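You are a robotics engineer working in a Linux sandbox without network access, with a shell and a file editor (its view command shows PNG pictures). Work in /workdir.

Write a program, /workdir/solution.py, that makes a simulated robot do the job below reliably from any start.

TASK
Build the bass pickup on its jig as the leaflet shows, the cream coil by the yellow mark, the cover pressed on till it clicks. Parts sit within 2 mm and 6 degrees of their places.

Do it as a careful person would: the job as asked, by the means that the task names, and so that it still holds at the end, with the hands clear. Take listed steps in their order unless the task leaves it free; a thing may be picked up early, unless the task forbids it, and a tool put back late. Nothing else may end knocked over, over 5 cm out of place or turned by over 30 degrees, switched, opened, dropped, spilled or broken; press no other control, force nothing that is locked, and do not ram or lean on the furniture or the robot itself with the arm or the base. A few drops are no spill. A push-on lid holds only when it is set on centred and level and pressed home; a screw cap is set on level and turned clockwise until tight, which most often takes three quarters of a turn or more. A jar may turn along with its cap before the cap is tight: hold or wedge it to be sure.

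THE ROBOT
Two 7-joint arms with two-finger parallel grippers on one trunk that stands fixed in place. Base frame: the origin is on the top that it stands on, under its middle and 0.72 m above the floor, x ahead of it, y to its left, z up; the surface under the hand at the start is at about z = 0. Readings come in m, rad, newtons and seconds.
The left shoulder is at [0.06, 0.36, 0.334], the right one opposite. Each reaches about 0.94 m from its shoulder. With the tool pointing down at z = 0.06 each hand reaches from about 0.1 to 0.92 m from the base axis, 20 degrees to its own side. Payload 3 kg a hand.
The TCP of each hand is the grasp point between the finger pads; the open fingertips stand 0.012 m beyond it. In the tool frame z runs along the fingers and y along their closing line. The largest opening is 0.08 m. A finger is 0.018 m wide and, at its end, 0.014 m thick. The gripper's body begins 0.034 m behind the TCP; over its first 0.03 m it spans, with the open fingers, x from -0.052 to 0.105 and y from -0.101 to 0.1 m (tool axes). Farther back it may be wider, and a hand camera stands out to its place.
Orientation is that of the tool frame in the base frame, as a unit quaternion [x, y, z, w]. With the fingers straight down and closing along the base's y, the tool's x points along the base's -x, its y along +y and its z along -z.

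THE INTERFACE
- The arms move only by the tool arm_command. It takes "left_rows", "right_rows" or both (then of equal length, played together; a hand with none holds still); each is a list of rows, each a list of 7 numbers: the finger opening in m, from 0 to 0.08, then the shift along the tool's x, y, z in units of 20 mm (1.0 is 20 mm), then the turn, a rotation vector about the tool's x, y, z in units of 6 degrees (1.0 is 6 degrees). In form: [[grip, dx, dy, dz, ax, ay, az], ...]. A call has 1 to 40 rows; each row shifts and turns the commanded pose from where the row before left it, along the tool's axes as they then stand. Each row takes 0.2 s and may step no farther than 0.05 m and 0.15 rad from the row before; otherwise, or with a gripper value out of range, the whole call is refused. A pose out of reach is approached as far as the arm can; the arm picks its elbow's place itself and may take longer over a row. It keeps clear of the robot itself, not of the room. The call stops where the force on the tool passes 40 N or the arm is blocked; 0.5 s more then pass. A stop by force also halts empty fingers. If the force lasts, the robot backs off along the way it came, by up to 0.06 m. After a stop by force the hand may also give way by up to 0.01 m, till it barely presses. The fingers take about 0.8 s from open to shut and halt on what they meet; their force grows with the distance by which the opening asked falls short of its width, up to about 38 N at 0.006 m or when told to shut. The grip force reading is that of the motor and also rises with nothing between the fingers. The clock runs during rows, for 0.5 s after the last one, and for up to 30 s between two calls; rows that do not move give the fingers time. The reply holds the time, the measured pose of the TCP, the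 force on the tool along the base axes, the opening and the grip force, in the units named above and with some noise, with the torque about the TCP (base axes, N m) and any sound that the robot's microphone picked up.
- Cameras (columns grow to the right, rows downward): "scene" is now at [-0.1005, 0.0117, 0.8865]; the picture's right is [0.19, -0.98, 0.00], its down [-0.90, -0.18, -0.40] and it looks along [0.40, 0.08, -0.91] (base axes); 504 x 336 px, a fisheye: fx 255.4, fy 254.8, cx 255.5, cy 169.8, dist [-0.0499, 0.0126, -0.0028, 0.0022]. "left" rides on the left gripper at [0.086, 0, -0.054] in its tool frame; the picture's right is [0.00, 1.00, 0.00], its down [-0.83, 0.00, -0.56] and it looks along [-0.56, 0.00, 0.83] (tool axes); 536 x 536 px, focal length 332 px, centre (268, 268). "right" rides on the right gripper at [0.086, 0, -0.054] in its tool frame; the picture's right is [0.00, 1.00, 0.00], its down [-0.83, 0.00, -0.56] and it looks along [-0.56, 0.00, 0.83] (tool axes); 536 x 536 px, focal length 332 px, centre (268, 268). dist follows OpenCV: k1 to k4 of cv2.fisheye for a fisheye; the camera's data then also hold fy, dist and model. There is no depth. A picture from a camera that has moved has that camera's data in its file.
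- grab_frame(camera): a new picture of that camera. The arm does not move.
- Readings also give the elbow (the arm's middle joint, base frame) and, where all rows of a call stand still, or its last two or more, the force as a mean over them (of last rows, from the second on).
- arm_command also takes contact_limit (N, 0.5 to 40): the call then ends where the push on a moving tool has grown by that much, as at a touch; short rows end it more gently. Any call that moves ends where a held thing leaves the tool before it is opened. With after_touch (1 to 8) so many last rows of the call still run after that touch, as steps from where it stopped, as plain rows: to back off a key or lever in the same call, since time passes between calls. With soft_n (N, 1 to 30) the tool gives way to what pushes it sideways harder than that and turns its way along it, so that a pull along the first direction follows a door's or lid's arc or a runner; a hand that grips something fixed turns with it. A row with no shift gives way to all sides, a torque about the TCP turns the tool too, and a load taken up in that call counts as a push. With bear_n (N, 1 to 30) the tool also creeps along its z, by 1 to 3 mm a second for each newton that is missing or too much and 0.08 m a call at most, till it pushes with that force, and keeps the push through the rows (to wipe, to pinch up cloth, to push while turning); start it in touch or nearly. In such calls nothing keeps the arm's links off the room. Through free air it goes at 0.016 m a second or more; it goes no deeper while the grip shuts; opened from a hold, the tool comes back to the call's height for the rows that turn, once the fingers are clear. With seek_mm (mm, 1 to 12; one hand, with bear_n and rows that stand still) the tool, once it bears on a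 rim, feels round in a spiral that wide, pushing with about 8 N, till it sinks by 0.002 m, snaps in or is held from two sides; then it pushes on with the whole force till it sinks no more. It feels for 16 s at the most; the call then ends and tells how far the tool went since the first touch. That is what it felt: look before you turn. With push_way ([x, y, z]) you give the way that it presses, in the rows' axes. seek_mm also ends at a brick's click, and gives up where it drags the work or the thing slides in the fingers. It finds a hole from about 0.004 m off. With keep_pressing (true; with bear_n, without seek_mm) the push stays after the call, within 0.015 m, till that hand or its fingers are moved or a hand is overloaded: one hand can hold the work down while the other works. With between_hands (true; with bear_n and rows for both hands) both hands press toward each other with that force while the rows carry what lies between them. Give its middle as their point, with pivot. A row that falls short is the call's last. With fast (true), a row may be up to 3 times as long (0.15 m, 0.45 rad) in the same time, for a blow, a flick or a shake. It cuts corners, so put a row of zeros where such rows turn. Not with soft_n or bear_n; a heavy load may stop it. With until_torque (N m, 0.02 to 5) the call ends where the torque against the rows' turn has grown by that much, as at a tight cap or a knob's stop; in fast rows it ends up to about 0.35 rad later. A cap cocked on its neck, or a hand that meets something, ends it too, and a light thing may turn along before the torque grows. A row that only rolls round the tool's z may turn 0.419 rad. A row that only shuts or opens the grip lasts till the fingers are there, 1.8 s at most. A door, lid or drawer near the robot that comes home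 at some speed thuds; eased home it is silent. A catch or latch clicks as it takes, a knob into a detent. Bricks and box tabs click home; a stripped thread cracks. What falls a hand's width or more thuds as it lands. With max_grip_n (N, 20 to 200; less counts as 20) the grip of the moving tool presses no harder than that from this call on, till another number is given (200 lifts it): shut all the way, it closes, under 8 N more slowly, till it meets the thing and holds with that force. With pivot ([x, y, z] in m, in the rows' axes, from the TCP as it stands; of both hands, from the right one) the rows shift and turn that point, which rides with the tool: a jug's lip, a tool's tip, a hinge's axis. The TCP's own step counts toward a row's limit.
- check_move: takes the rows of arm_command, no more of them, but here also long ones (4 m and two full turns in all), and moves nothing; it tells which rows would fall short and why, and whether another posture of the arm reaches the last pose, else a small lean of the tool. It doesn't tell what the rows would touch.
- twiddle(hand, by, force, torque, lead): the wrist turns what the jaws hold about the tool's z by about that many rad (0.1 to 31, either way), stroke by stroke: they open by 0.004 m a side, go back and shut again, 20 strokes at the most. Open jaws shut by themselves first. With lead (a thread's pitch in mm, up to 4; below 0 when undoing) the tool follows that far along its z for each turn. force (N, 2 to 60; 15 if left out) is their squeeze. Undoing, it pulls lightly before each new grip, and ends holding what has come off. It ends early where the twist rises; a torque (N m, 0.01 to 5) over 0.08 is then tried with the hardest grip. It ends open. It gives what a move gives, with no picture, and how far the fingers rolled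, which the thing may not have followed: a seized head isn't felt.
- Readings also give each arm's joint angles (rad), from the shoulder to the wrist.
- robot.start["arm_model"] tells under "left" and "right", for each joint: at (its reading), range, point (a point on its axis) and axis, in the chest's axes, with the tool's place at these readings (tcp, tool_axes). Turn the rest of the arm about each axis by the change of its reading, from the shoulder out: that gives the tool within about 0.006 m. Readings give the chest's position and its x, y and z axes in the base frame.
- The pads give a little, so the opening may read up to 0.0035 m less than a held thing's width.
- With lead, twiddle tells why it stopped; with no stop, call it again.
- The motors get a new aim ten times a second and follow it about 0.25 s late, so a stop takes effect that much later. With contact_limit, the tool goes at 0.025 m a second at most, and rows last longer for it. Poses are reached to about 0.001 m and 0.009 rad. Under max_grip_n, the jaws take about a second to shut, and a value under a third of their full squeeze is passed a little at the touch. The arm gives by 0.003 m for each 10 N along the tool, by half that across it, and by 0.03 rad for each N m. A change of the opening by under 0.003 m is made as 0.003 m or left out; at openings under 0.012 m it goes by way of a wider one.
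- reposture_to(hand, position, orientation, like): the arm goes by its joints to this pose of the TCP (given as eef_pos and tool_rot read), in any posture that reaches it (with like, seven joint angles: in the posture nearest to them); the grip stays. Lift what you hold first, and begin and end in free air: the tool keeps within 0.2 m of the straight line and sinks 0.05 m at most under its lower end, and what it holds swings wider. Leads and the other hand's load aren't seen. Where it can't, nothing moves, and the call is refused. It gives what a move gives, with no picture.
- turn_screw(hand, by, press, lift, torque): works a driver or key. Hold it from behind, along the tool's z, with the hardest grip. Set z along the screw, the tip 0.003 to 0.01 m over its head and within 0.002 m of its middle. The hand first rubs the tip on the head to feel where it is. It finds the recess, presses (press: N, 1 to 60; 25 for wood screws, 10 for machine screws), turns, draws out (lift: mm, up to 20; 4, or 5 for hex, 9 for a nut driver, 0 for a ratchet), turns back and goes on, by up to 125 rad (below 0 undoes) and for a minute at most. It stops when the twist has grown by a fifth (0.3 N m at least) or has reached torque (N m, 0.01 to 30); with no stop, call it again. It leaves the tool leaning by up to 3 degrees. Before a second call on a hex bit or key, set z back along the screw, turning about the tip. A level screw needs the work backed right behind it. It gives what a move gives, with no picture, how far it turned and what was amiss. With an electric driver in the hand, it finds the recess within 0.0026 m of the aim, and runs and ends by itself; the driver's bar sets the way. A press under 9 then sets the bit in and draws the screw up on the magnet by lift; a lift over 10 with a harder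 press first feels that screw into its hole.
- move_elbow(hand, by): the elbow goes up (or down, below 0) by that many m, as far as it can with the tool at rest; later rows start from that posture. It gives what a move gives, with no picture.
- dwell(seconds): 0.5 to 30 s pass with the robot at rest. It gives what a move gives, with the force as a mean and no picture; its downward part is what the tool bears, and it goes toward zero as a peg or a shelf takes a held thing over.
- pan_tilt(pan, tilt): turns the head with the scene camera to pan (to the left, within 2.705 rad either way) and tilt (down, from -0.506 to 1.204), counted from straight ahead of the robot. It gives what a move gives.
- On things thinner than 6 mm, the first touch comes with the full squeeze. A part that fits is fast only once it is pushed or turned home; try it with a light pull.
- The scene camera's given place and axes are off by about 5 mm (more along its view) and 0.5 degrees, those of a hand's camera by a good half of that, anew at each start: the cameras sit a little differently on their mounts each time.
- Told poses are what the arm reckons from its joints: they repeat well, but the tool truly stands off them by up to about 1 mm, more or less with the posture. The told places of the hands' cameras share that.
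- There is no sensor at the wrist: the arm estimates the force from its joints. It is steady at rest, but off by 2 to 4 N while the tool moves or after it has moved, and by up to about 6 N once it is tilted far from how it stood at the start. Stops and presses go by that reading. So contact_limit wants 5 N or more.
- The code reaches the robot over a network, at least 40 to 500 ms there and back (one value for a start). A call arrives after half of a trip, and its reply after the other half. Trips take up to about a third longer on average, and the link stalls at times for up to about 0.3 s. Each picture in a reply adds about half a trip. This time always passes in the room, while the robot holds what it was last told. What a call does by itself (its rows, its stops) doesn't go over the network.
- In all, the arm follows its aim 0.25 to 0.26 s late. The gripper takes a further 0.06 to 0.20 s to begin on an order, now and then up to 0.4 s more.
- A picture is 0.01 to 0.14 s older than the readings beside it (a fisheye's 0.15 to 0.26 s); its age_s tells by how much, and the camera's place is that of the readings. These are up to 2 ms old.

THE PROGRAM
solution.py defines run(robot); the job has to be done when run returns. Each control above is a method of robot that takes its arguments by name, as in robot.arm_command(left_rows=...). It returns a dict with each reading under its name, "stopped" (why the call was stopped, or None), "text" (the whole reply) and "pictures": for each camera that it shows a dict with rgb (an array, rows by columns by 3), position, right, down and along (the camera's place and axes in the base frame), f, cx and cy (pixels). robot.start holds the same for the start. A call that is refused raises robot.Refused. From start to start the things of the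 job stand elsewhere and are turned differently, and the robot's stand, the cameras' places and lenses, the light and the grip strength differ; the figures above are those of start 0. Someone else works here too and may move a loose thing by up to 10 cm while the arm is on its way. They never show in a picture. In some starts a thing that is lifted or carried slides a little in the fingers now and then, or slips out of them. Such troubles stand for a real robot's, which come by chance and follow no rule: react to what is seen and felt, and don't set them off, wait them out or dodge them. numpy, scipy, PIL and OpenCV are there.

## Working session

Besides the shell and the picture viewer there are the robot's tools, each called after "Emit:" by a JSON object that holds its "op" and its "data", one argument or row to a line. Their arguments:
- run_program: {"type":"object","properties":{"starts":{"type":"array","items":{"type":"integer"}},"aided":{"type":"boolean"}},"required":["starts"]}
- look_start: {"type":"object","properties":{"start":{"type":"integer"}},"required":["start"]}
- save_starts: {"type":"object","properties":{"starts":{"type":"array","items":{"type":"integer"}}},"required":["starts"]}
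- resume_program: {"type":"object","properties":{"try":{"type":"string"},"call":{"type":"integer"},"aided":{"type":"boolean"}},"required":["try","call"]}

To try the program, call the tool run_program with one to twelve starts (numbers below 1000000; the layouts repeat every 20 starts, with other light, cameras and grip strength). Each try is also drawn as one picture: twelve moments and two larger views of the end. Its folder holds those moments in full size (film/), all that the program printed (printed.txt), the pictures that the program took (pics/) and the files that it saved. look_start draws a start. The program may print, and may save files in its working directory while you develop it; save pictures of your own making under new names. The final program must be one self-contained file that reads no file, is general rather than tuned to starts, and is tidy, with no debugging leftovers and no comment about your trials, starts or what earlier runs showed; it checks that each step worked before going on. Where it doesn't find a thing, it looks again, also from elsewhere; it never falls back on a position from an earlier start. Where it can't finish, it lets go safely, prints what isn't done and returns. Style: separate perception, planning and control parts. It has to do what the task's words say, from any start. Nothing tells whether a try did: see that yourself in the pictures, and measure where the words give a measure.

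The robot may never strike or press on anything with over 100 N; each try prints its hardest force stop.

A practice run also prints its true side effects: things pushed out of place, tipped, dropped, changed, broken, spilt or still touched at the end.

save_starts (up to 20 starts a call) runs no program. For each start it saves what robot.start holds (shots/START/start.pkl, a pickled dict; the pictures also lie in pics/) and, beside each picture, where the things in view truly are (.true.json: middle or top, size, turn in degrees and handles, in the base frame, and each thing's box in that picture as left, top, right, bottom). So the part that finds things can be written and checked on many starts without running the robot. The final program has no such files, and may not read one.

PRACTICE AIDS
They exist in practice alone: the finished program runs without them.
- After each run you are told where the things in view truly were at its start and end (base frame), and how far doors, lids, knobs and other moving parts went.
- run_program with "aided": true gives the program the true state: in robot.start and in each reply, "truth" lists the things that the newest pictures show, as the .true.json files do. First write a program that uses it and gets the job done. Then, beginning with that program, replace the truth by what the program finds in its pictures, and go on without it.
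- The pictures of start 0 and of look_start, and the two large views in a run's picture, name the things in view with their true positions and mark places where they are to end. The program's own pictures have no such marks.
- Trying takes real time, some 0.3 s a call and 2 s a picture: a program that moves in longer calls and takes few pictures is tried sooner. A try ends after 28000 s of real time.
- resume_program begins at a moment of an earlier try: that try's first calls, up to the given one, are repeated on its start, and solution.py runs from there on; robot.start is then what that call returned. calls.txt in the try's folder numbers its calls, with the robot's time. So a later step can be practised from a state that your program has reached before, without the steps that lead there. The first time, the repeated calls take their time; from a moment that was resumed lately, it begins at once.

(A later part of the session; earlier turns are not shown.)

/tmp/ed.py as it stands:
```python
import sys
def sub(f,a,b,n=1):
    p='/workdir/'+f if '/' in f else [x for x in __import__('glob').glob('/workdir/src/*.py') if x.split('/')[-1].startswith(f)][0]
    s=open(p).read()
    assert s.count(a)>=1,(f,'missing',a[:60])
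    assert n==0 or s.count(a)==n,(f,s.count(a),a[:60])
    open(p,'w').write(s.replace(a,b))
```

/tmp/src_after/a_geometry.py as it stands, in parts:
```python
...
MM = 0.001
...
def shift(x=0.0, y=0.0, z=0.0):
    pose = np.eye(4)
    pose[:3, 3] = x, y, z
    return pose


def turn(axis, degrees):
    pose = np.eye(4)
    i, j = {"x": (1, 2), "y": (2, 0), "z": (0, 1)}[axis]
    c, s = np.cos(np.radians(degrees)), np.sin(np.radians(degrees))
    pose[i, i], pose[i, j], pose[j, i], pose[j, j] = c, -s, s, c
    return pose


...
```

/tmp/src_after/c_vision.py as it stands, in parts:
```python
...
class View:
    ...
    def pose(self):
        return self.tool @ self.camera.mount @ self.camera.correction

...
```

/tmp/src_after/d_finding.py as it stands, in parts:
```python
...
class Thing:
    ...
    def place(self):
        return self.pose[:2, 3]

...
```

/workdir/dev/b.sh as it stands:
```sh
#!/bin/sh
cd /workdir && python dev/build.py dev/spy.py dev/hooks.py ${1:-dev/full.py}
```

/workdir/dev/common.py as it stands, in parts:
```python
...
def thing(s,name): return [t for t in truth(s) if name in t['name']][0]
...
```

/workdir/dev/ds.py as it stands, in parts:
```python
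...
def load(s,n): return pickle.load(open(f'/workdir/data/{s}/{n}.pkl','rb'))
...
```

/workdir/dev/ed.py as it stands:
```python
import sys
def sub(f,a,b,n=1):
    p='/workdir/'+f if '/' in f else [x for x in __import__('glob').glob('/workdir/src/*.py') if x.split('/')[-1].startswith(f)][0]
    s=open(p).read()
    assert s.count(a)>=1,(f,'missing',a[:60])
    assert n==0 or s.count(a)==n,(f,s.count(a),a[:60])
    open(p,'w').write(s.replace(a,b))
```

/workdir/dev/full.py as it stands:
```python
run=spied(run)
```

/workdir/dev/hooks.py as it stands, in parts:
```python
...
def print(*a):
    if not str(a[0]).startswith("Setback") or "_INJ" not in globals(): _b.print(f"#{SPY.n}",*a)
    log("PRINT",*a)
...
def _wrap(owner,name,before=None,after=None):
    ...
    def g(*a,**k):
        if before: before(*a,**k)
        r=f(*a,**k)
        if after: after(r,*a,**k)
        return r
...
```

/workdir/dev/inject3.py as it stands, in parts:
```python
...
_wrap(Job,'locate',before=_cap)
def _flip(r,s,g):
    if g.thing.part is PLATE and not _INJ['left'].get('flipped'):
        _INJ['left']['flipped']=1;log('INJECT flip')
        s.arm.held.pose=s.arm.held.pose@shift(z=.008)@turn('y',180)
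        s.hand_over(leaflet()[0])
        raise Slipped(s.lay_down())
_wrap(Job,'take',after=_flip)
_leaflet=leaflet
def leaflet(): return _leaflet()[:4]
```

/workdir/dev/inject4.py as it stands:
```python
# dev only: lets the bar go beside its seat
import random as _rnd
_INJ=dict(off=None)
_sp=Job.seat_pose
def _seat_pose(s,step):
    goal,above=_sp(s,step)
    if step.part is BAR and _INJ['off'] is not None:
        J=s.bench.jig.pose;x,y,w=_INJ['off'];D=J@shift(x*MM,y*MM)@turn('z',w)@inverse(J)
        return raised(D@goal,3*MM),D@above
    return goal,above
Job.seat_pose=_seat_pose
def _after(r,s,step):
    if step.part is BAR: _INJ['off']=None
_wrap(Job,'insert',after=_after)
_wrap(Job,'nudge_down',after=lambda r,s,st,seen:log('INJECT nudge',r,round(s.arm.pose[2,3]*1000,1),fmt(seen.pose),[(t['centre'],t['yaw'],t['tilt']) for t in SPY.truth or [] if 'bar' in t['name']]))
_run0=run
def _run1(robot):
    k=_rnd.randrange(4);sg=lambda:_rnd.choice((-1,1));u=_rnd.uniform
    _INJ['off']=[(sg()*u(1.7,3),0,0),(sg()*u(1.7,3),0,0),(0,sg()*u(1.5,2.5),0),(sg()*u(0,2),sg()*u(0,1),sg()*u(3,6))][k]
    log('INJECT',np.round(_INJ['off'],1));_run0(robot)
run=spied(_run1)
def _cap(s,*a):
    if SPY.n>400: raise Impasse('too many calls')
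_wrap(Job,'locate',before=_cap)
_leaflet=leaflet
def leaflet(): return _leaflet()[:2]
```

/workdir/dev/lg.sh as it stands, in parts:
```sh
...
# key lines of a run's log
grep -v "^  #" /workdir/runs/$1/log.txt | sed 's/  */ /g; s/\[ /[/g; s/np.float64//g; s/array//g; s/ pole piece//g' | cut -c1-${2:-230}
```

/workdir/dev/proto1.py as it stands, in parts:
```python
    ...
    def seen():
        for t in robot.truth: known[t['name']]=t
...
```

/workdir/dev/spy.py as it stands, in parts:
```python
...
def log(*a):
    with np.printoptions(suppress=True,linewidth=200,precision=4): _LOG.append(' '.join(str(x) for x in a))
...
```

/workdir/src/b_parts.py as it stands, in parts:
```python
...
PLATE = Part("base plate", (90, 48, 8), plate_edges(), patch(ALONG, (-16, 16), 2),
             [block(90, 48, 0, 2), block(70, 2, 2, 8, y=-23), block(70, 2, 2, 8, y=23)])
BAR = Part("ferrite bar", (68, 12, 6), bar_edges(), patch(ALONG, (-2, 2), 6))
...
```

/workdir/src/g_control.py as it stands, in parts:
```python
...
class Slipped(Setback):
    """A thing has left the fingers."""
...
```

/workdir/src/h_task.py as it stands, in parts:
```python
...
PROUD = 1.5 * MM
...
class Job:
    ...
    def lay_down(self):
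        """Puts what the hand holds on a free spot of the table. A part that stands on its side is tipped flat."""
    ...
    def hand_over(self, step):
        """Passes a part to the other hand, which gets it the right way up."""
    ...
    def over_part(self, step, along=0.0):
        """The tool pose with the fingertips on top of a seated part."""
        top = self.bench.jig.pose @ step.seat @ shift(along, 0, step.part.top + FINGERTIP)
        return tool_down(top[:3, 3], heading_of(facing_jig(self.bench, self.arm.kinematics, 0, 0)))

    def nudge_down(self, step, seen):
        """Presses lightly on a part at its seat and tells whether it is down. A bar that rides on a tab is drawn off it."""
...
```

```bash
cd /workdir/dev && cat > e_.py <<'E'
from ed import sub
sub('h','''    def nudge_down(self, step, seen):
        """Presses lightly on a part at its seat and tells whether it is down. A bar that rides on a tab is drawn off it."""
        arm = self.arm
        along = np.copysign(20 * MM, seen.place[0]) if step.part is BAR else -0.1 * step.seat[0, 3]
        top = self.over_part(step, along)
''','''    def nudge_down(self, step, seen, along):
        """Presses lightly on a seated part and tells whether it was down. A bar that rides on a tab is drawn off it."""
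        arm, top = self.arm, self.over_part(step, along)
''')
sub('h','''        if step.part is BAR and arm.pose[2, 3] - top[2, 3] > PROUD:
''','''        excess = arm.pose[2, 3] - top[2, 3]
        if step.part is BAR and excess > PROUD:
''')
sub('h','''        return -2 * MM < arm.pose[2, 3] - top[2, 3] < PROUD
''','''        return -2 * MM < excess < PROUD
''')
sub('h','''        for _ in range(3):
            if not seen:
                break
            down = self.nudge_down(step, seen)
''','''        for _ in range(4):
            if not seen:
                break
            end = np.copysign(20 * MM, seen.place[0])
            spots = (end, -end) if step.part is BAR else (-0.1 * step.seat[0, 3],)
            down = all(self.nudge_down(step, seen, along) for along in spots)
''')
sub('h','def over_part(self, step, along=0.0)','def over_part(self, step, along)')
E
python e_.py
python - <<'E'
s=open('/workdir/dev/inject4.py').read()
s=s.replace("lambda r,s,st,seen:","lambda r,s,st,seen,al:").replace("'INJECT nudge',r,","'INJECT nudge',al,r,")
s=s.replace("[(sg()*u(1.7,3),0,0),(sg()*u(1.7,3),0,0),(0,sg()*u(1.5,2.5),0),(sg()*u(0,2),sg()*u(0,1),sg()*u(3,6))][k]","[(0,sg()*u(1.2,2),sg()*u(3,4)),(sg()*u(3.5,5),0,0),(0,sg()*u(2,3.5),0),(sg()*u(0,2),sg()*u(0,.5),sg()*u(5,7))][k]")
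s+='''
def _flip(r,s,g):
    if g.thing.part is PLATE and not _INJ.get('flipped') and s.bench.jig.place[1]<.05:
        _INJ['flipped']=1;log('INJECT flip')
        s.arm.held.pose=s.arm.held.pose@shift(z=.008)@turn('y',180)
        s.hand_over(leaflet()[0])
        raise Slipped(s.lay_down())
_wrap(Job,'take',after=_flip)
'''
open('/workdir/dev/inject4.py','w').write(s)
E
cd ..; sh dev/b.sh dev/inject4.py; python - <<'E'
import json,glob
for s in range(20):
    for f in glob.glob(f'/workdir/shots/{s}/pics/*scene*.true.json')[:1]:
        d=json.load(open(f));d=d if isinstance(d,list) else d.get('things',d)
        print(s,[t['centre'][:2] for t in d if 'microphone' in t['name']],end='; ')
E
```

```text
0 [[0.48, -0.12]]; 1 [[0.48, -0.22]]; 2 [[0.48, -0.12]]; 3 [[0.48, -0.22]]; 4 [[0.48, -0.12]]; 5 [[0.48, -0.12]]; 6 [[0.48, -0.12]]; 7 [[0.48, -0.12]]; 8 [[0.48, -0.12]]; 9 [[0.48, -0.12]]; 10 [[0.48, -0.17]]; 11 [[0.43, -0.17]]; 12 [[0.48, -0.22]]; 13 [[0.48, -0.22]]; 14 [[0.48, -0.12]]; 15 [[0.48, -0.22]]; 16 [[0.43, -0.17]]; 17 [[0.48, -0.17]]; 18 [[0.48, -0.22]]; 19 [[0.48, -0.12]]; 
```

Emit:
{"op": "run_program", "data": {
  "starts": [0,1,4,8,10,11,31,13],
  "aided": true
}}

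```text
start 0: the program ran to its end; ended at 375 s after 205 calls; force stops 0; side effects: none; picture: runs/043_start0/film.png
truly, at the start (base frame, m): pickup base plate middle [0.268, 0.339, 0.02], turned -87.0 degrees; ferrite bar middle [0.273, 0.224, 0.019], turned -87.0 degrees; cream coil middle [0.364, 0.311, 0.015], turned -9.0 degrees; red coil middle [0.394, 0.197, 0.015], turned -106.0 degrees; gold pole piece middle [0.353, -0.108, 0.011], turned -53.0 degrees; pickup cover middle [0.306, -0.258, 0.019], turned 121.0 degrees; boom microphone middle [0.48, -0.12, 0.287], turned 90.0 degrees; pedal leaflet middle [0.604, 0.03, 0.133], turned -90.0 degrees; pickup jig middle [0.29, 0.07, 0.027], turned -90.0 degrees; coil board middle [0.31, 0.286, 0.008], turned -87.0 degrees; pole board middle [0.27, -0.165, 0.008], turned -90.0 degrees; pickup leaflet middle [0.604, 0.455, 0.133], turned -90.0 degrees
truly, at the end (base frame, m): pickup base plate middle [0.291, 0.071, 0.024], turned -90.0 degrees; ferrite bar middle [0.291, 0.071, 0.025], turned -89.0 degrees; cream coil middle [0.364, 0.311, 0.015], turned -9.0 degrees; silver pole piece middle [0.271, -0.047, 0.019], turned 35.0 degrees; silver pole piece middle [0.331, -0.069, 0.019], turned -80.0 degrees; silver pole piece middle [0.232, -0.255, 0.019], turned 34.0 degrees; silver pole piece middle [0.191, -0.201, 0.005], turned 88.0 degrees; red coil middle [0.394, 0.197, 0.015], turned -106.0 degrees; gold pole piece middle [0.216, -0.052, 0.019], turned -177.0 degrees; gold pole piece middle [0.353, -0.108, 0.011], turned -53.0 degrees; gold pole piece middle [0.293, -0.139, 0.019], turned -90.0 degrees; gold pole piece middle [0.201, -0.141, 0.011], turned 122.0 degrees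; pickup cover middle [0.306, -0.258, 0.019], turned 121.0 degrees; pickup jig middle [0.29, 0.07, 0.027], turned -90.0 degrees; coil board middle [0.31, 0.286, 0.008], turned -87.0 degrees; boom microphone middle [0.48, -0.12, 0.287], turned 90.0 degrees
#205 The pickup is built.

start 1: the program ran to its end; ended at 607 s after 282 calls; force stops 0; side effects: none; picture: runs/043_start1/film.png
truly, at the start (base frame, m): pickup base plate middle [0.265, 0.275, 0.02], turned -90.0 degrees; ferrite bar middle [0.265, 0.16, 0.019], turned -90.0 degrees; cream coil middle [0.398, 0.288, 0.013], turned 123.0 degrees; silver pole piece middle [0.342, -0.29, 0.011], turned 2.0 degrees; red coil middle [0.328, 0.243, 0.015], turned 97.0 degrees; gold pole piece middle [0.308, -0.296, 0.019], turned -67.0 degrees; pickup cover middle [0.27, -0.347, 0.019], turned 0.0 degrees; boom microphone middle [0.48, -0.22, 0.287], turned 90.0 degrees; pedal leaflet middle [0.604, -0.07, 0.133], turned -90.0 degrees; pickup jig middle [0.29, -0.03, 0.027], turned -90.0 degrees; pole board middle [0.27, -0.265, 0.008], turned -90.0 degrees; coil board middle [0.305, 0.22, 0.008], turned -90.0 degrees
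truly, at the end (base frame, m): pickup base plate middle [0.29, -0.029, 0.024], turned -90.0 degrees; ferrite bar middle [0.29, -0.03, 0.025], turned -90.0 degrees; cream coil middle [0.398, 0.288, 0.013], turned 123.0 degrees; red coil middle [0.328, 0.243, 0.015], turned 97.0 degrees; pickup cover middle [0.27, -0.347, 0.019], turned 0.0 degrees; pickup jig middle [0.29, -0.03, 0.027], turned -90.0 degrees; boom microphone middle [0.48, -0.22, 0.287], turned 90.0 degrees; pole board middle [0.27, -0.265, 0.008], turned -90.0 degrees; coil board middle [0.305, 0.22, 0.008], turned -90.0 degrees; pedal leaflet middle [0.604, -0.07, 0.133], turned -90.0 degrees
#282 The pickup is built.

start 4: the program ran to its end; ended at 307 s after 188 calls; force stops 0; side effects: none; picture: runs/043_start4/film.png
truly, at the start (base frame, m): pickup base plate middle [0.265, 0.375, 0.02], turned -90.0 degrees; ferrite bar middle [0.265, 0.26, 0.019], turned -90.0 degrees; cream coil middle [0.394, 0.326, 0.014], turned -17.0 degrees; red coil middle [0.371, 0.177, 0.007], turned 4.0 degrees; pickup cover middle [0.257, -0.248, 0.019], turned -23.0 degrees; boom microphone middle [0.48, -0.12, 0.287], turned 90.0 degrees; pedal leaflet middle [0.604, 0.03, 0.133], turned -90.0 degrees; pickup leaflet middle [0.596, 0.46, 0.133], turned -90.0 degrees; pickup jig middle [0.29, 0.07, 0.027], turned -90.0 degrees; coil board middle [0.305, 0.32, 0.008], turned -90.0 degrees
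truly, at the end (base frame, m): pickup base plate middle [0.289, 0.07, 0.024], turned -90.0 degrees; ferrite bar middle [0.288, 0.07, 0.025], turned -90.0 degrees; cream coil middle [0.394, 0.326, 0.014], turned -17.0 degrees; silver pole piece middle [0.275, -0.037, 0.011], turned -4.0 degrees; silver pole piece middle [0.331, -0.072, 0.019], turned 115.0 degrees; silver pole piece middle [0.219, -0.185, 0.019], turned -128.0 degrees; silver pole piece middle [0.217, -0.125, 0.019], turned -65.0 degrees; red coil middle [0.371, 0.177, 0.007], turned 4.0 degrees; gold pole piece middle [0.342, -0.212, 0.011], turned -105.0 degrees; gold pole piece middle [0.327, -0.122, 0.019], turned -135.0 degrees; gold pole piece middle [0.21, -0.154, 0.019], turned 139.0 degrees; gold pole piece middle [0.293, -0.173, 0.019], turned -90.0 degrees; pickup cover middle [0.257, -0.248, 0.019], turned -23.0 degrees; pickup jig middle [0.29, 0.07, 0.027], turned -90.0 degrees; boom microphone middle [0.48, -0.12, 0.287], turned 90.0 degrees; pole board middle [0.27, -0.165, 0.008], turned -90.0 degrees
#188 The pickup is built.

start 8: the program ran to its end; ended at 392 s after 260 calls; force stops 0; side effects: none; picture: runs/043_start8/film.png
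truly, at the start (base frame, m): pickup base plate middle [0.267, 0.377, 0.02], turned -90.0 degrees; ferrite bar middle [0.266, 0.262, 0.019], turned -90.0 degrees; cream coil middle [0.395, 0.367, 0.014], turned 37.0 degrees; red coil middle [0.373, 0.196, 0.014], turned -123.0 degrees; gold pole piece middle [0.342, -0.101, 0.011], turned 12.0 degrees; pickup cover middle [0.27, -0.247, 0.019], turned 0.0 degrees; boom microphone middle [0.48, -0.12, 0.287], turned 90.0 degrees; pedal leaflet middle [0.604, 0.03, 0.133], turned -90.0 degrees; pickup jig middle [0.29, 0.07, 0.027], turned -90.0 degrees; coil board middle [0.306, 0.321, 0.008], turned -90.0 degrees; pole board middle [0.27, -0.165, 0.008], turned -90.0 degrees; pickup leaflet middle [0.604, 0.455, 0.133], turned -90.0 degrees
truly, at the end (base frame, m): pickup base plate middle [0.291, 0.07, 0.024], turned -90.0 degrees; ferrite bar middle [0.29, 0.07, 0.025], turned -90.0 degrees; cream coil middle [0.395, 0.367, 0.014], turned 37.0 degrees; silver pole piece middle [0.219, -0.107, 0.019], turned 150.0 degrees; silver pole piece middle [0.215, -0.06, 0.019], turned -125.0 degrees; silver pole piece middle [0.314, -0.16, 0.019], turned -58.0 degrees; silver pole piece middle [0.201, -0.225, 0.011], turned 135.0 degrees; red coil middle [0.373, 0.196, 0.014], turned -123.0 degrees; gold pole piece middle [0.342, -0.101, 0.011], turned 12.0 degrees; gold pole piece middle [0.313, -0.097, 0.019], turned 30.0 degrees; gold pole piece middle [0.253, -0.201, 0.019], turned 125.0 degrees; gold pole piece middle [0.222, -0.175, 0.019], turned 120.0 degrees; pickup cover middle [0.27, -0.247, 0.019], turned 0.0 degrees; pickup jig middle [0.29, 0.07, 0.027], turned -90.0 degrees; boom microphone middle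 [0.48, -0.12, 0.287], turned 90.0 degrees; pole board middle [0.27, -0.165, 0.008], turned -90.0 degrees
#260 The pickup is built.

start 10: the program ran to its end; ended at 528 s after 270 calls; force stops 1, the hardest at 40 N; side effects: none; picture: runs/043_start10/film.png
truly, at the start (base frame, m): pickup base plate middle [0.26, 0.306, 0.02], turned -82.0 degrees; ferrite bar middle [0.277, 0.192, 0.019], turned -82.0 degrees; cream coil middle [0.398, 0.305, 0.013], turned -23.0 degrees; red coil middle [0.327, 0.161, 0.015], turned 86.0 degrees; pickup cover middle [0.27, -0.297, 0.019], turned 0.0 degrees; pedal leaflet middle [0.604, -0.02, 0.133], turned -90.0 degrees; boom microphone middle [0.48, -0.17, 0.287], turned 90.0 degrees; pickup jig middle [0.29, 0.02, 0.027], turned -90.0 degrees; coil board middle [0.308, 0.258, 0.008], turned -82.0 degrees; pole board middle [0.27, -0.215, 0.008], turned -90.0 degrees; pickup leaflet middle [0.598, 0.409, 0.133], turned -91.0 degrees
truly, at the end (base frame, m): pickup base plate middle [0.29, 0.02, 0.024], turned 90.0 degrees; ferrite bar middle [0.29, 0.021, 0.025], turned -89.0 degrees; cream coil middle [0.398, 0.305, 0.013], turned -23.0 degrees; silver pole piece middle [0.355, -0.122, 0.011], turned -8.0 degrees; red coil middle [0.327, 0.161, 0.015], turned 86.0 degrees; gold pole piece middle [0.317, -0.136, 0.019], turned -178.0 degrees; pickup cover middle [0.27, -0.297, 0.019], turned 0.0 degrees; pickup jig middle [0.29, 0.02, 0.027], turned -90.0 degrees; coil board middle [0.308, 0.258, 0.008], turned -82.0 degrees; boom microphone middle [0.48, -0.17, 0.287], turned 90.0 degrees; pole board middle [0.27, -0.215, 0.008], turned -90.0 degrees; pedal leaflet middle [0.604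, -0.02, 0.133], turned -90.0 degrees
#270 The pickup is built.

start 11: the program ran to its end; ended at 506 s after 277 calls; force stops 0; side effects: none; picture: runs/043_start11/film.png
truly, at the start (base frame, m): pickup base plate middle [0.226, 0.292, 0.02], turned -83.0 degrees; ferrite bar middle [0.239, 0.178, 0.019], turned -83.0 degrees; cream coil middle [0.31, 0.305, 0.015], turned -83.0 degrees; red coil middle [0.346, 0.16, 0.015], turned -69.0 degrees; pickup cover middle [0.253, -0.314, 0.019], turned 41.0 degrees; boom microphone middle [0.43, -0.17, 0.287], turned 90.0 degrees; pedal leaflet middle [0.554, -0.02, 0.133], turned -90.0 degrees; pickup jig middle [0.24, 0.02, 0.027], turned -90.0 degrees; coil board middle [0.272, 0.242, 0.008], turned -83.0 degrees; pole board middle [0.22, -0.215, 0.008], turned -90.0 degrees
truly, at the end (base frame, m): pickup base plate middle [0.241, 0.02, 0.024], turned -90.0 degrees; ferrite bar middle [0.241, 0.02, 0.025], turned -92.0 degrees; cream coil middle [0.31, 0.305, 0.015], turned -83.0 degrees; silver pole piece middle [0.232, -0.083, 0.011], turned 19.0 degrees; red coil middle [0.346, 0.16, 0.015], turned -69.0 degrees; gold pole piece middle [0.277, -0.104, 0.019], turned 156.0 degrees; pickup cover middle [0.253, -0.314, 0.019], turned 41.0 degrees; pickup jig middle [0.24, 0.02, 0.027], turned -90.0 degrees; coil board middle [0.272, 0.242, 0.008], turned -83.0 degrees; boom microphone middle [0.43, -0.17, 0.287], turned 90.0 degrees; pole board middle [0.22, -0.215, 0.008], turned -90.0 degrees; pedal leaflet middle [0.554, -0.02, 0.133], turned -90.0 degrees; pickup leaflet middle [0.554, 0.405, 0.133], turned -90.0 degrees
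#277 The pickup is built.

start 31: the program ran to its end; ended at 721 s after 405 calls; force stops 0; side effects: none; picture: runs/043_start31/film.png
truly, at the start (base frame, m): pickup base plate middle [0.226, 0.292, 0.02], turned -83.0 degrees; ferrite bar middle [0.239, 0.178, 0.019], turned -83.0 degrees; cream coil middle [0.31, 0.305, 0.015], turned -83.0 degrees; silver pole piece middle [0.312, -0.235, 0.011], turned 12.0 degrees; red coil middle [0.346, 0.16, 0.015], turned -69.0 degrees; pickup cover middle [0.253, -0.314, 0.019], turned 41.0 degrees; boom microphone middle [0.43, -0.17, 0.287], turned 90.0 degrees; pedal leaflet middle [0.554, -0.02, 0.133], turned -90.0 degrees; pickup jig middle [0.24, 0.02, 0.027], turned -90.0 degrees; pole board middle [0.22, -0.215, 0.008], turned -90.0 degrees; coil board middle [0.272, 0.242, 0.008], turned -83.0 degrees
truly, at the end (base frame, m): pickup base plate middle [0.24, 0.024, 0.04], turned 90.0 degrees; ferrite bar middle [0.241, 0.025, 0.041], turned -90.0 degrees; cream coil middle [0.31, 0.305, 0.015], turned -83.0 degrees; silver pole piece middle [0.232, -0.083, 0.011], turned 19.0 degrees; red coil middle [0.346, 0.16, 0.015], turned -69.0 degrees; gold pole piece middle [0.277, -0.104, 0.019], turned 156.0 degrees; gold pole piece middle [0.279, -0.183, 0.019], turned -13.0 degrees; gold pole piece middle [0.243, -0.189, 0.019], turned -90.0 degrees; pickup cover middle [0.253, -0.314, 0.019], turned 41.0 degrees; pickup jig middle [0.24, 0.02, 0.027], turned -90.0 degrees; boom microphone middle [0.43, -0.17, 0.287], turned 90.0 degrees; pole board middle [0.22, -0.215, 0.008], turned -90.0 degrees; pedal leaflet middle [0.554, -0.02, 0.133], turned -90.0 degrees; coil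 board middle [0.272, 0.242, 0.008], turned -83.0 degrees; pickup leaflet middle [0.554, 0.405, 0.133], turned -90.0 degrees
#404 Stopped: too many calls.
#405 Not done: ferrite bar.

start 13: the program ran to its end; ended at 857 s after 436 calls; force stops 0; side effects: none; picture: runs/043_start13/film.png
truly, at the start (base frame, m): pickup base plate middle [0.265, 0.275, 0.02], turned -90.0 degrees; ferrite bar middle [0.265, 0.16, 0.019], turned -90.0 degrees; cream coil middle [0.325, 0.289, 0.015], turned 103.0 degrees; red coil middle [0.364, 0.098, 0.014], turned -42.0 degrees; pickup cover middle [0.27, -0.347, 0.019], turned 0.0 degrees; pedal leaflet middle [0.604, -0.07, 0.133], turned -90.0 degrees; boom microphone middle [0.48, -0.22, 0.287], turned 90.0 degrees; pickup jig middle [0.29, -0.03, 0.027], turned -90.0 degrees; coil board middle [0.305, 0.22, 0.008], turned -90.0 degrees; pickup leaflet middle [0.604, 0.355, 0.133], turned -90.0 degrees; pole board middle [0.27, -0.265, 0.008], turned -90.0 degrees
truly, at the end (base frame, m): pickup base plate middle [0.291, -0.029, 0.024], turned 90.0 degrees; ferrite bar middle [0.29, -0.034, 0.027], turned -90.0 degrees; cream coil middle [0.325, 0.289, 0.015], turned 103.0 degrees; silver pole piece middle [0.3, -0.136, 0.011], turned -55.0 degrees; red coil middle [0.364, 0.098, 0.014], turned -42.0 degrees; gold pole piece middle [0.362, -0.131, 0.011], turned 21.0 degrees; pickup cover middle [0.27, -0.347, 0.019], turned 0.0 degrees; pickup jig middle [0.29, -0.03, 0.027], turned -90.0 degrees; boom microphone middle [0.48, -0.22, 0.287], turned 90.0 degrees; pole board middle [0.27, -0.265, 0.008], turned -90.0 degrees; coil board middle [0.305, 0.22, 0.008], turned -90.0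 degrees; pedal leaflet middle [0.604, -0.07, 0.133], turned -90.0 degrees
#435 Stopped: too many calls.
#436 Not done: ferrite bar.
```

```bash
cd /workdir; for s in 0 1 4 8 10 11 31 13; do echo == $s; grep "^INJECT\|^PRINT Set\|^GRASP.*bar" runs/043_start$s/log.txt | grep -v "flip\|plate slipped"| sed 's/  */ /g; s/INJECT //' | cut -c1-150; done; grep "^SEAT fer" runs/043_start13/log.txt runs/043_start31/log.txt | sed 's/  */ /g; s/.*start//; s/np.float64//; s/array//'| cut -c1-130;  grep -B3 -A1 "passed its limit" runs/043_start10/log.txt | grep -v "PIC\|check" | sed 's/  */ /g; s/ q \[[^]]*\]//' | cut -c1-170
```

```text
== 0
[1. 0.5 6.9]
GRASP right ferrite bar [273.7 223.5 16. ] s0.62 err [ 0.7 -0.5 0. ] yaw -0.2 tilt 0.0/0 to the jig cost 0.0 open 26.0 pitch 0 hold [ 0. 0. 14.] head 
nudge 0.02 False 41.4 [0.33 0.51 2.6 2.27 0.03 6.85] [([0.288, 0.07, 0.027], -84.0, 3)]
nudge 0.02 True 41.6 [ 0.62 -2.06 1.62 1.67 4.45 5.74] [([0.288, 0.07, 0.027], -85.0, 3)]
nudge -0.02 False 40.3 [ 0.62 -2.06 1.62 1.67 4.45 5.74] [([0.291, 0.071, 0.025], -89.0, 0)]
nudge -0.02 True 40.2 [-1.05 1.36 -0.6 2.17 0.77 0.75] [([0.291, 0.071, 0.025], -89.0, 0)]
nudge 0.02 True 40.1 [-1.05 1.36 -0.6 2.17 0.77 0.75] [([0.291, 0.071, 0.025], -89.0, 0)]
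== 1
[-1.5 -0.2 -6.2]
GRASP right ferrite bar [265.4 159.7 15.9] s0.75 err [ 0.3 -0.3 -0.1] yaw -0.4 tilt 0.0/0 to the jig cost 0.0 open 26.0 pitch 0 hold [ 0. 0. 14.] head
nudge -0.02 False 43.1 [-1.31 -0.39 0.84 0.62 2.23 -4.83] [([0.288, -0.029, 0.028], -96.0, 1)]
nudge -0.02 False 40.2 [-0.05 -1.77 1.96 1.34 1.35 -5.43] [([0.29, -0.03, 0.025], -90.0, 0)]
nudge 0.02 True 40.3 [ 0.41 0.16 -0.59 1.41 3.07 0.18] [([0.29, -0.03, 0.025], -90.0, 0)]
nudge -0.02 True 40.3 [ 0.41 0.16 -0.59 1.41 3.07 0.18] [([0.29, -0.03, 0.025], -90.0, 0)]
== 4
[ 0. -3.1 0. ]
GRASP right ferrite bar [263.8 260.4 15.5] s0.66 err [-1.2 0.4 -0.5] yaw 0.5 tilt 0.0/0 to the jig cost 0.0 open 26.0 pitch 0 hold [ 0. 0. 14.] head 9
nudge 0.02 True 40.0 [ 0.18 -0.89 -1.06 2.95 1.68 0.26] [([0.288, 0.07, 0.025], -90.0, 0)]
nudge -0.02 True 40.2 [ 0.18 -0.89 -1.06 2.95 1.68 0.26] [([0.288, 0.071, 0.025], -90.0, 0)]
== 8
[-4.9 0. 0. ]
GRASP right ferrite bar [266.1 261. 15.8] s0.59 err [ 0.1 -1. -0.2] yaw -0.1 tilt 0.0/0 to the jig cost 0.0 open 26.0 pitch 0 hold [ 0. 0. 14.] head 9
PRINT Setback: the ferrite bar is not on its seat.
GRASP right ferrite bar [290. 75.2 23.2] s0.59 err [-0. 1.2 -0.8] yaw 0.2 tilt 0.0/3 to the jig cost 6.0 open 14.7 pitch 0 hold [ 0. 0. 14.] head 90
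nudge -0.02 True 40.0 [-0.17 0.1 -0.95 2.18 1.63 0.31] [([0.29, 0.07, 0.025], -90.0, 0)]
nudge 0.02 True 40.2 [-0.17 0.1 -0.95 2.18 1.63 0.31] [([0.29, 0.07, 0.025], -90.0, 0)]
== 10
[0. 1.7 3. ]
GRASP right ferrite bar [277. 192.5 15.3] s0.59 err [ 0. 0.5 -0.7] yaw 0.4 tilt 0.1/0 to the jig cost 0.1 open 26.0 pitch 0 hold [ 0. 0. 14.] head 98
nudge 0.02 False 40.1 [ 0.28 -0.33 0.1 3.26 1.3 2.73] [([0.29, 0.021, 0.025], -89.0, 0)]
nudge -0.02 True 40.0 [-0.86 -0.19 -1.25 0.87 0.91 1.14] [([0.29, 0.021, 0.025], -89.0, 0)]
nudge 0.02 True 40.4 [-0.86 -0.19 -1.25 0.87 0.91 1.14] [([0.29, 0.021, 0.025], -89.0, 0)]
== 11
[ 0. 2. -3.]
GRASP right ferrite bar [238.5 177.9 15.5] s0.65 err [-0.5 -0.1 -0.5] yaw -0.2 tilt 0.0/0 to the jig cost 0.1 open 26.0 pitch 0 hold [ 0. 0. 14.] head
nudge 0.02 True 40.1 [ 1.03 0.31 0.29 2.94 1.63 -1.83] [([0.241, 0.02, 0.025], -92.0, 0)]
nudge -0.02 True 40.0 [ 1.03 0.31 0.29 2.94 1.63 -1.83] [([0.241, 0.02, 0.025], -92.0, 0)]
== 31
[ 0. -1.9 3.2]
GRASP right ferrite bar [239.1 178. 15.7] s0.67 err [ 0.1 0. -0.3] yaw 0.1 tilt 0.0/0 to the jig cost 0.1 open 26.0 pitch 0 hold [ 0. 0. 14.] head 97
PRINT Setback: the ferrite bar is not on its seat.
PRINT Setback: the ferrite bar has something in the fingers' way.
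PRINT Setback: the ferrite bar has something in the fingers' way.
PRINT Setback: the ferrite bar has something in the fingers' way.
PRINT Setback: the ferrite bar has something in the fingers' way.
== 13
[4.8 0. 0. ]
GRASP right ferrite bar [264.7 161.1 15.5] s0.64 err [-0.3 1.1 -0.5] yaw 0.2 tilt 0.0/0 to the jig cost 0.0 open 26.0 pitch 0 hold [ 0. 0. 14.] head 9
PRINT Setback: the ferrite bar is not on its seat.
PRINT Setback: the ferrite bar has something in the fingers' way.
PRINT Setback: the ferrite bar has something in the fingers' way.
PRINT Setback: the ferrite bar has something in the fingers' way.
PRINT Setback: the ferrite bar has something in the fingers' way.
13/log.txt:SEAT ferrite bar ((0.52), ([ 4.41, 0.13, -1.16, 2.05, 0.02, -0.56])) [-0.35 0.54 0.44] err [ 0.2 4.8 -2. ] yaw 0.2 tilt
13/log.txt:SEAT ferrite bar ((0.56), ([ 4.24, 0.05, -0.5 , 2.32, -1.39, -0.51])) [-0.35 0.54 0.44] err [ 0.2 4.7 -2. ] yaw 0.2 til
13/log.txt:SEAT ferrite bar ((0.62), ([ 3.85, 0.24, -0.01, 0.81, -2.13, 0.15])) [-0.38 0.54 0.44] err [ 0.2 4.6 -2. ] yaw 0.2 tilt
13/log.txt:SEAT ferrite bar ((0.64), ([ 3.81, 0.24, 0.65, 0.75, -2.69, 0.07])) [-0.39 0.52 0.44] err [ 0.1 4.6 -2. ] yaw 0.2 tilt 
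13/log.txt:SEAT ferrite bar ((0.53), ([ 3.66, 0.54, -0.99, 1.57, 0.11, -0.01])) [-0.39 0.53 0.44] err [ 0.2 4.6 -2. ] yaw 0.2 tilt
13/log.txt:SEAT ferrite bar ((0.49), ([ 4.22, 0.14, -1.41, -0.4 , 2.23, -0.23])) [-0.34 0.54 0.45] err [ 0.1 4.6 -2. ] yaw 0.2 til
31/log.txt:SEAT ferrite bar None [0.11 0.47 0.49] err [ -4.9 1.1 -34.7] yaw -3.5 tilt 0.0/15
 #239 arm_c r t=466.3 [290.6 0.2 74.6] F [-0.5, 1.6, 0.1] gap 0.0 30.3 e [0.4, 0.2, -0.5, 0.2, 0.0, -0.2]
 #240 arm_c r t=474.0 [290.3 -0.1 42.5] F [-0.3, 0.7, -0.5] gap 0.0 30.3 {'contact_limit': 8.0} stopped in row 35 (right hand): the force on the tool changed by as much a
 #241 arm_c r t=476.6 [289.6 1.1 40.1] F [-1.16, -2.0, 8.47] gap 0.0 0.1 {'bear_n': 5.0} stopped in row 9 (right hand): the force on the tool passed its limit at 40 N (th
INJECT nudge 0.02 False 40.1 [ 0.28 -0.33 0.1 3.26 1.3 2.73] [([0.29, 0.021, 0.025], -89.0, 0)]
```

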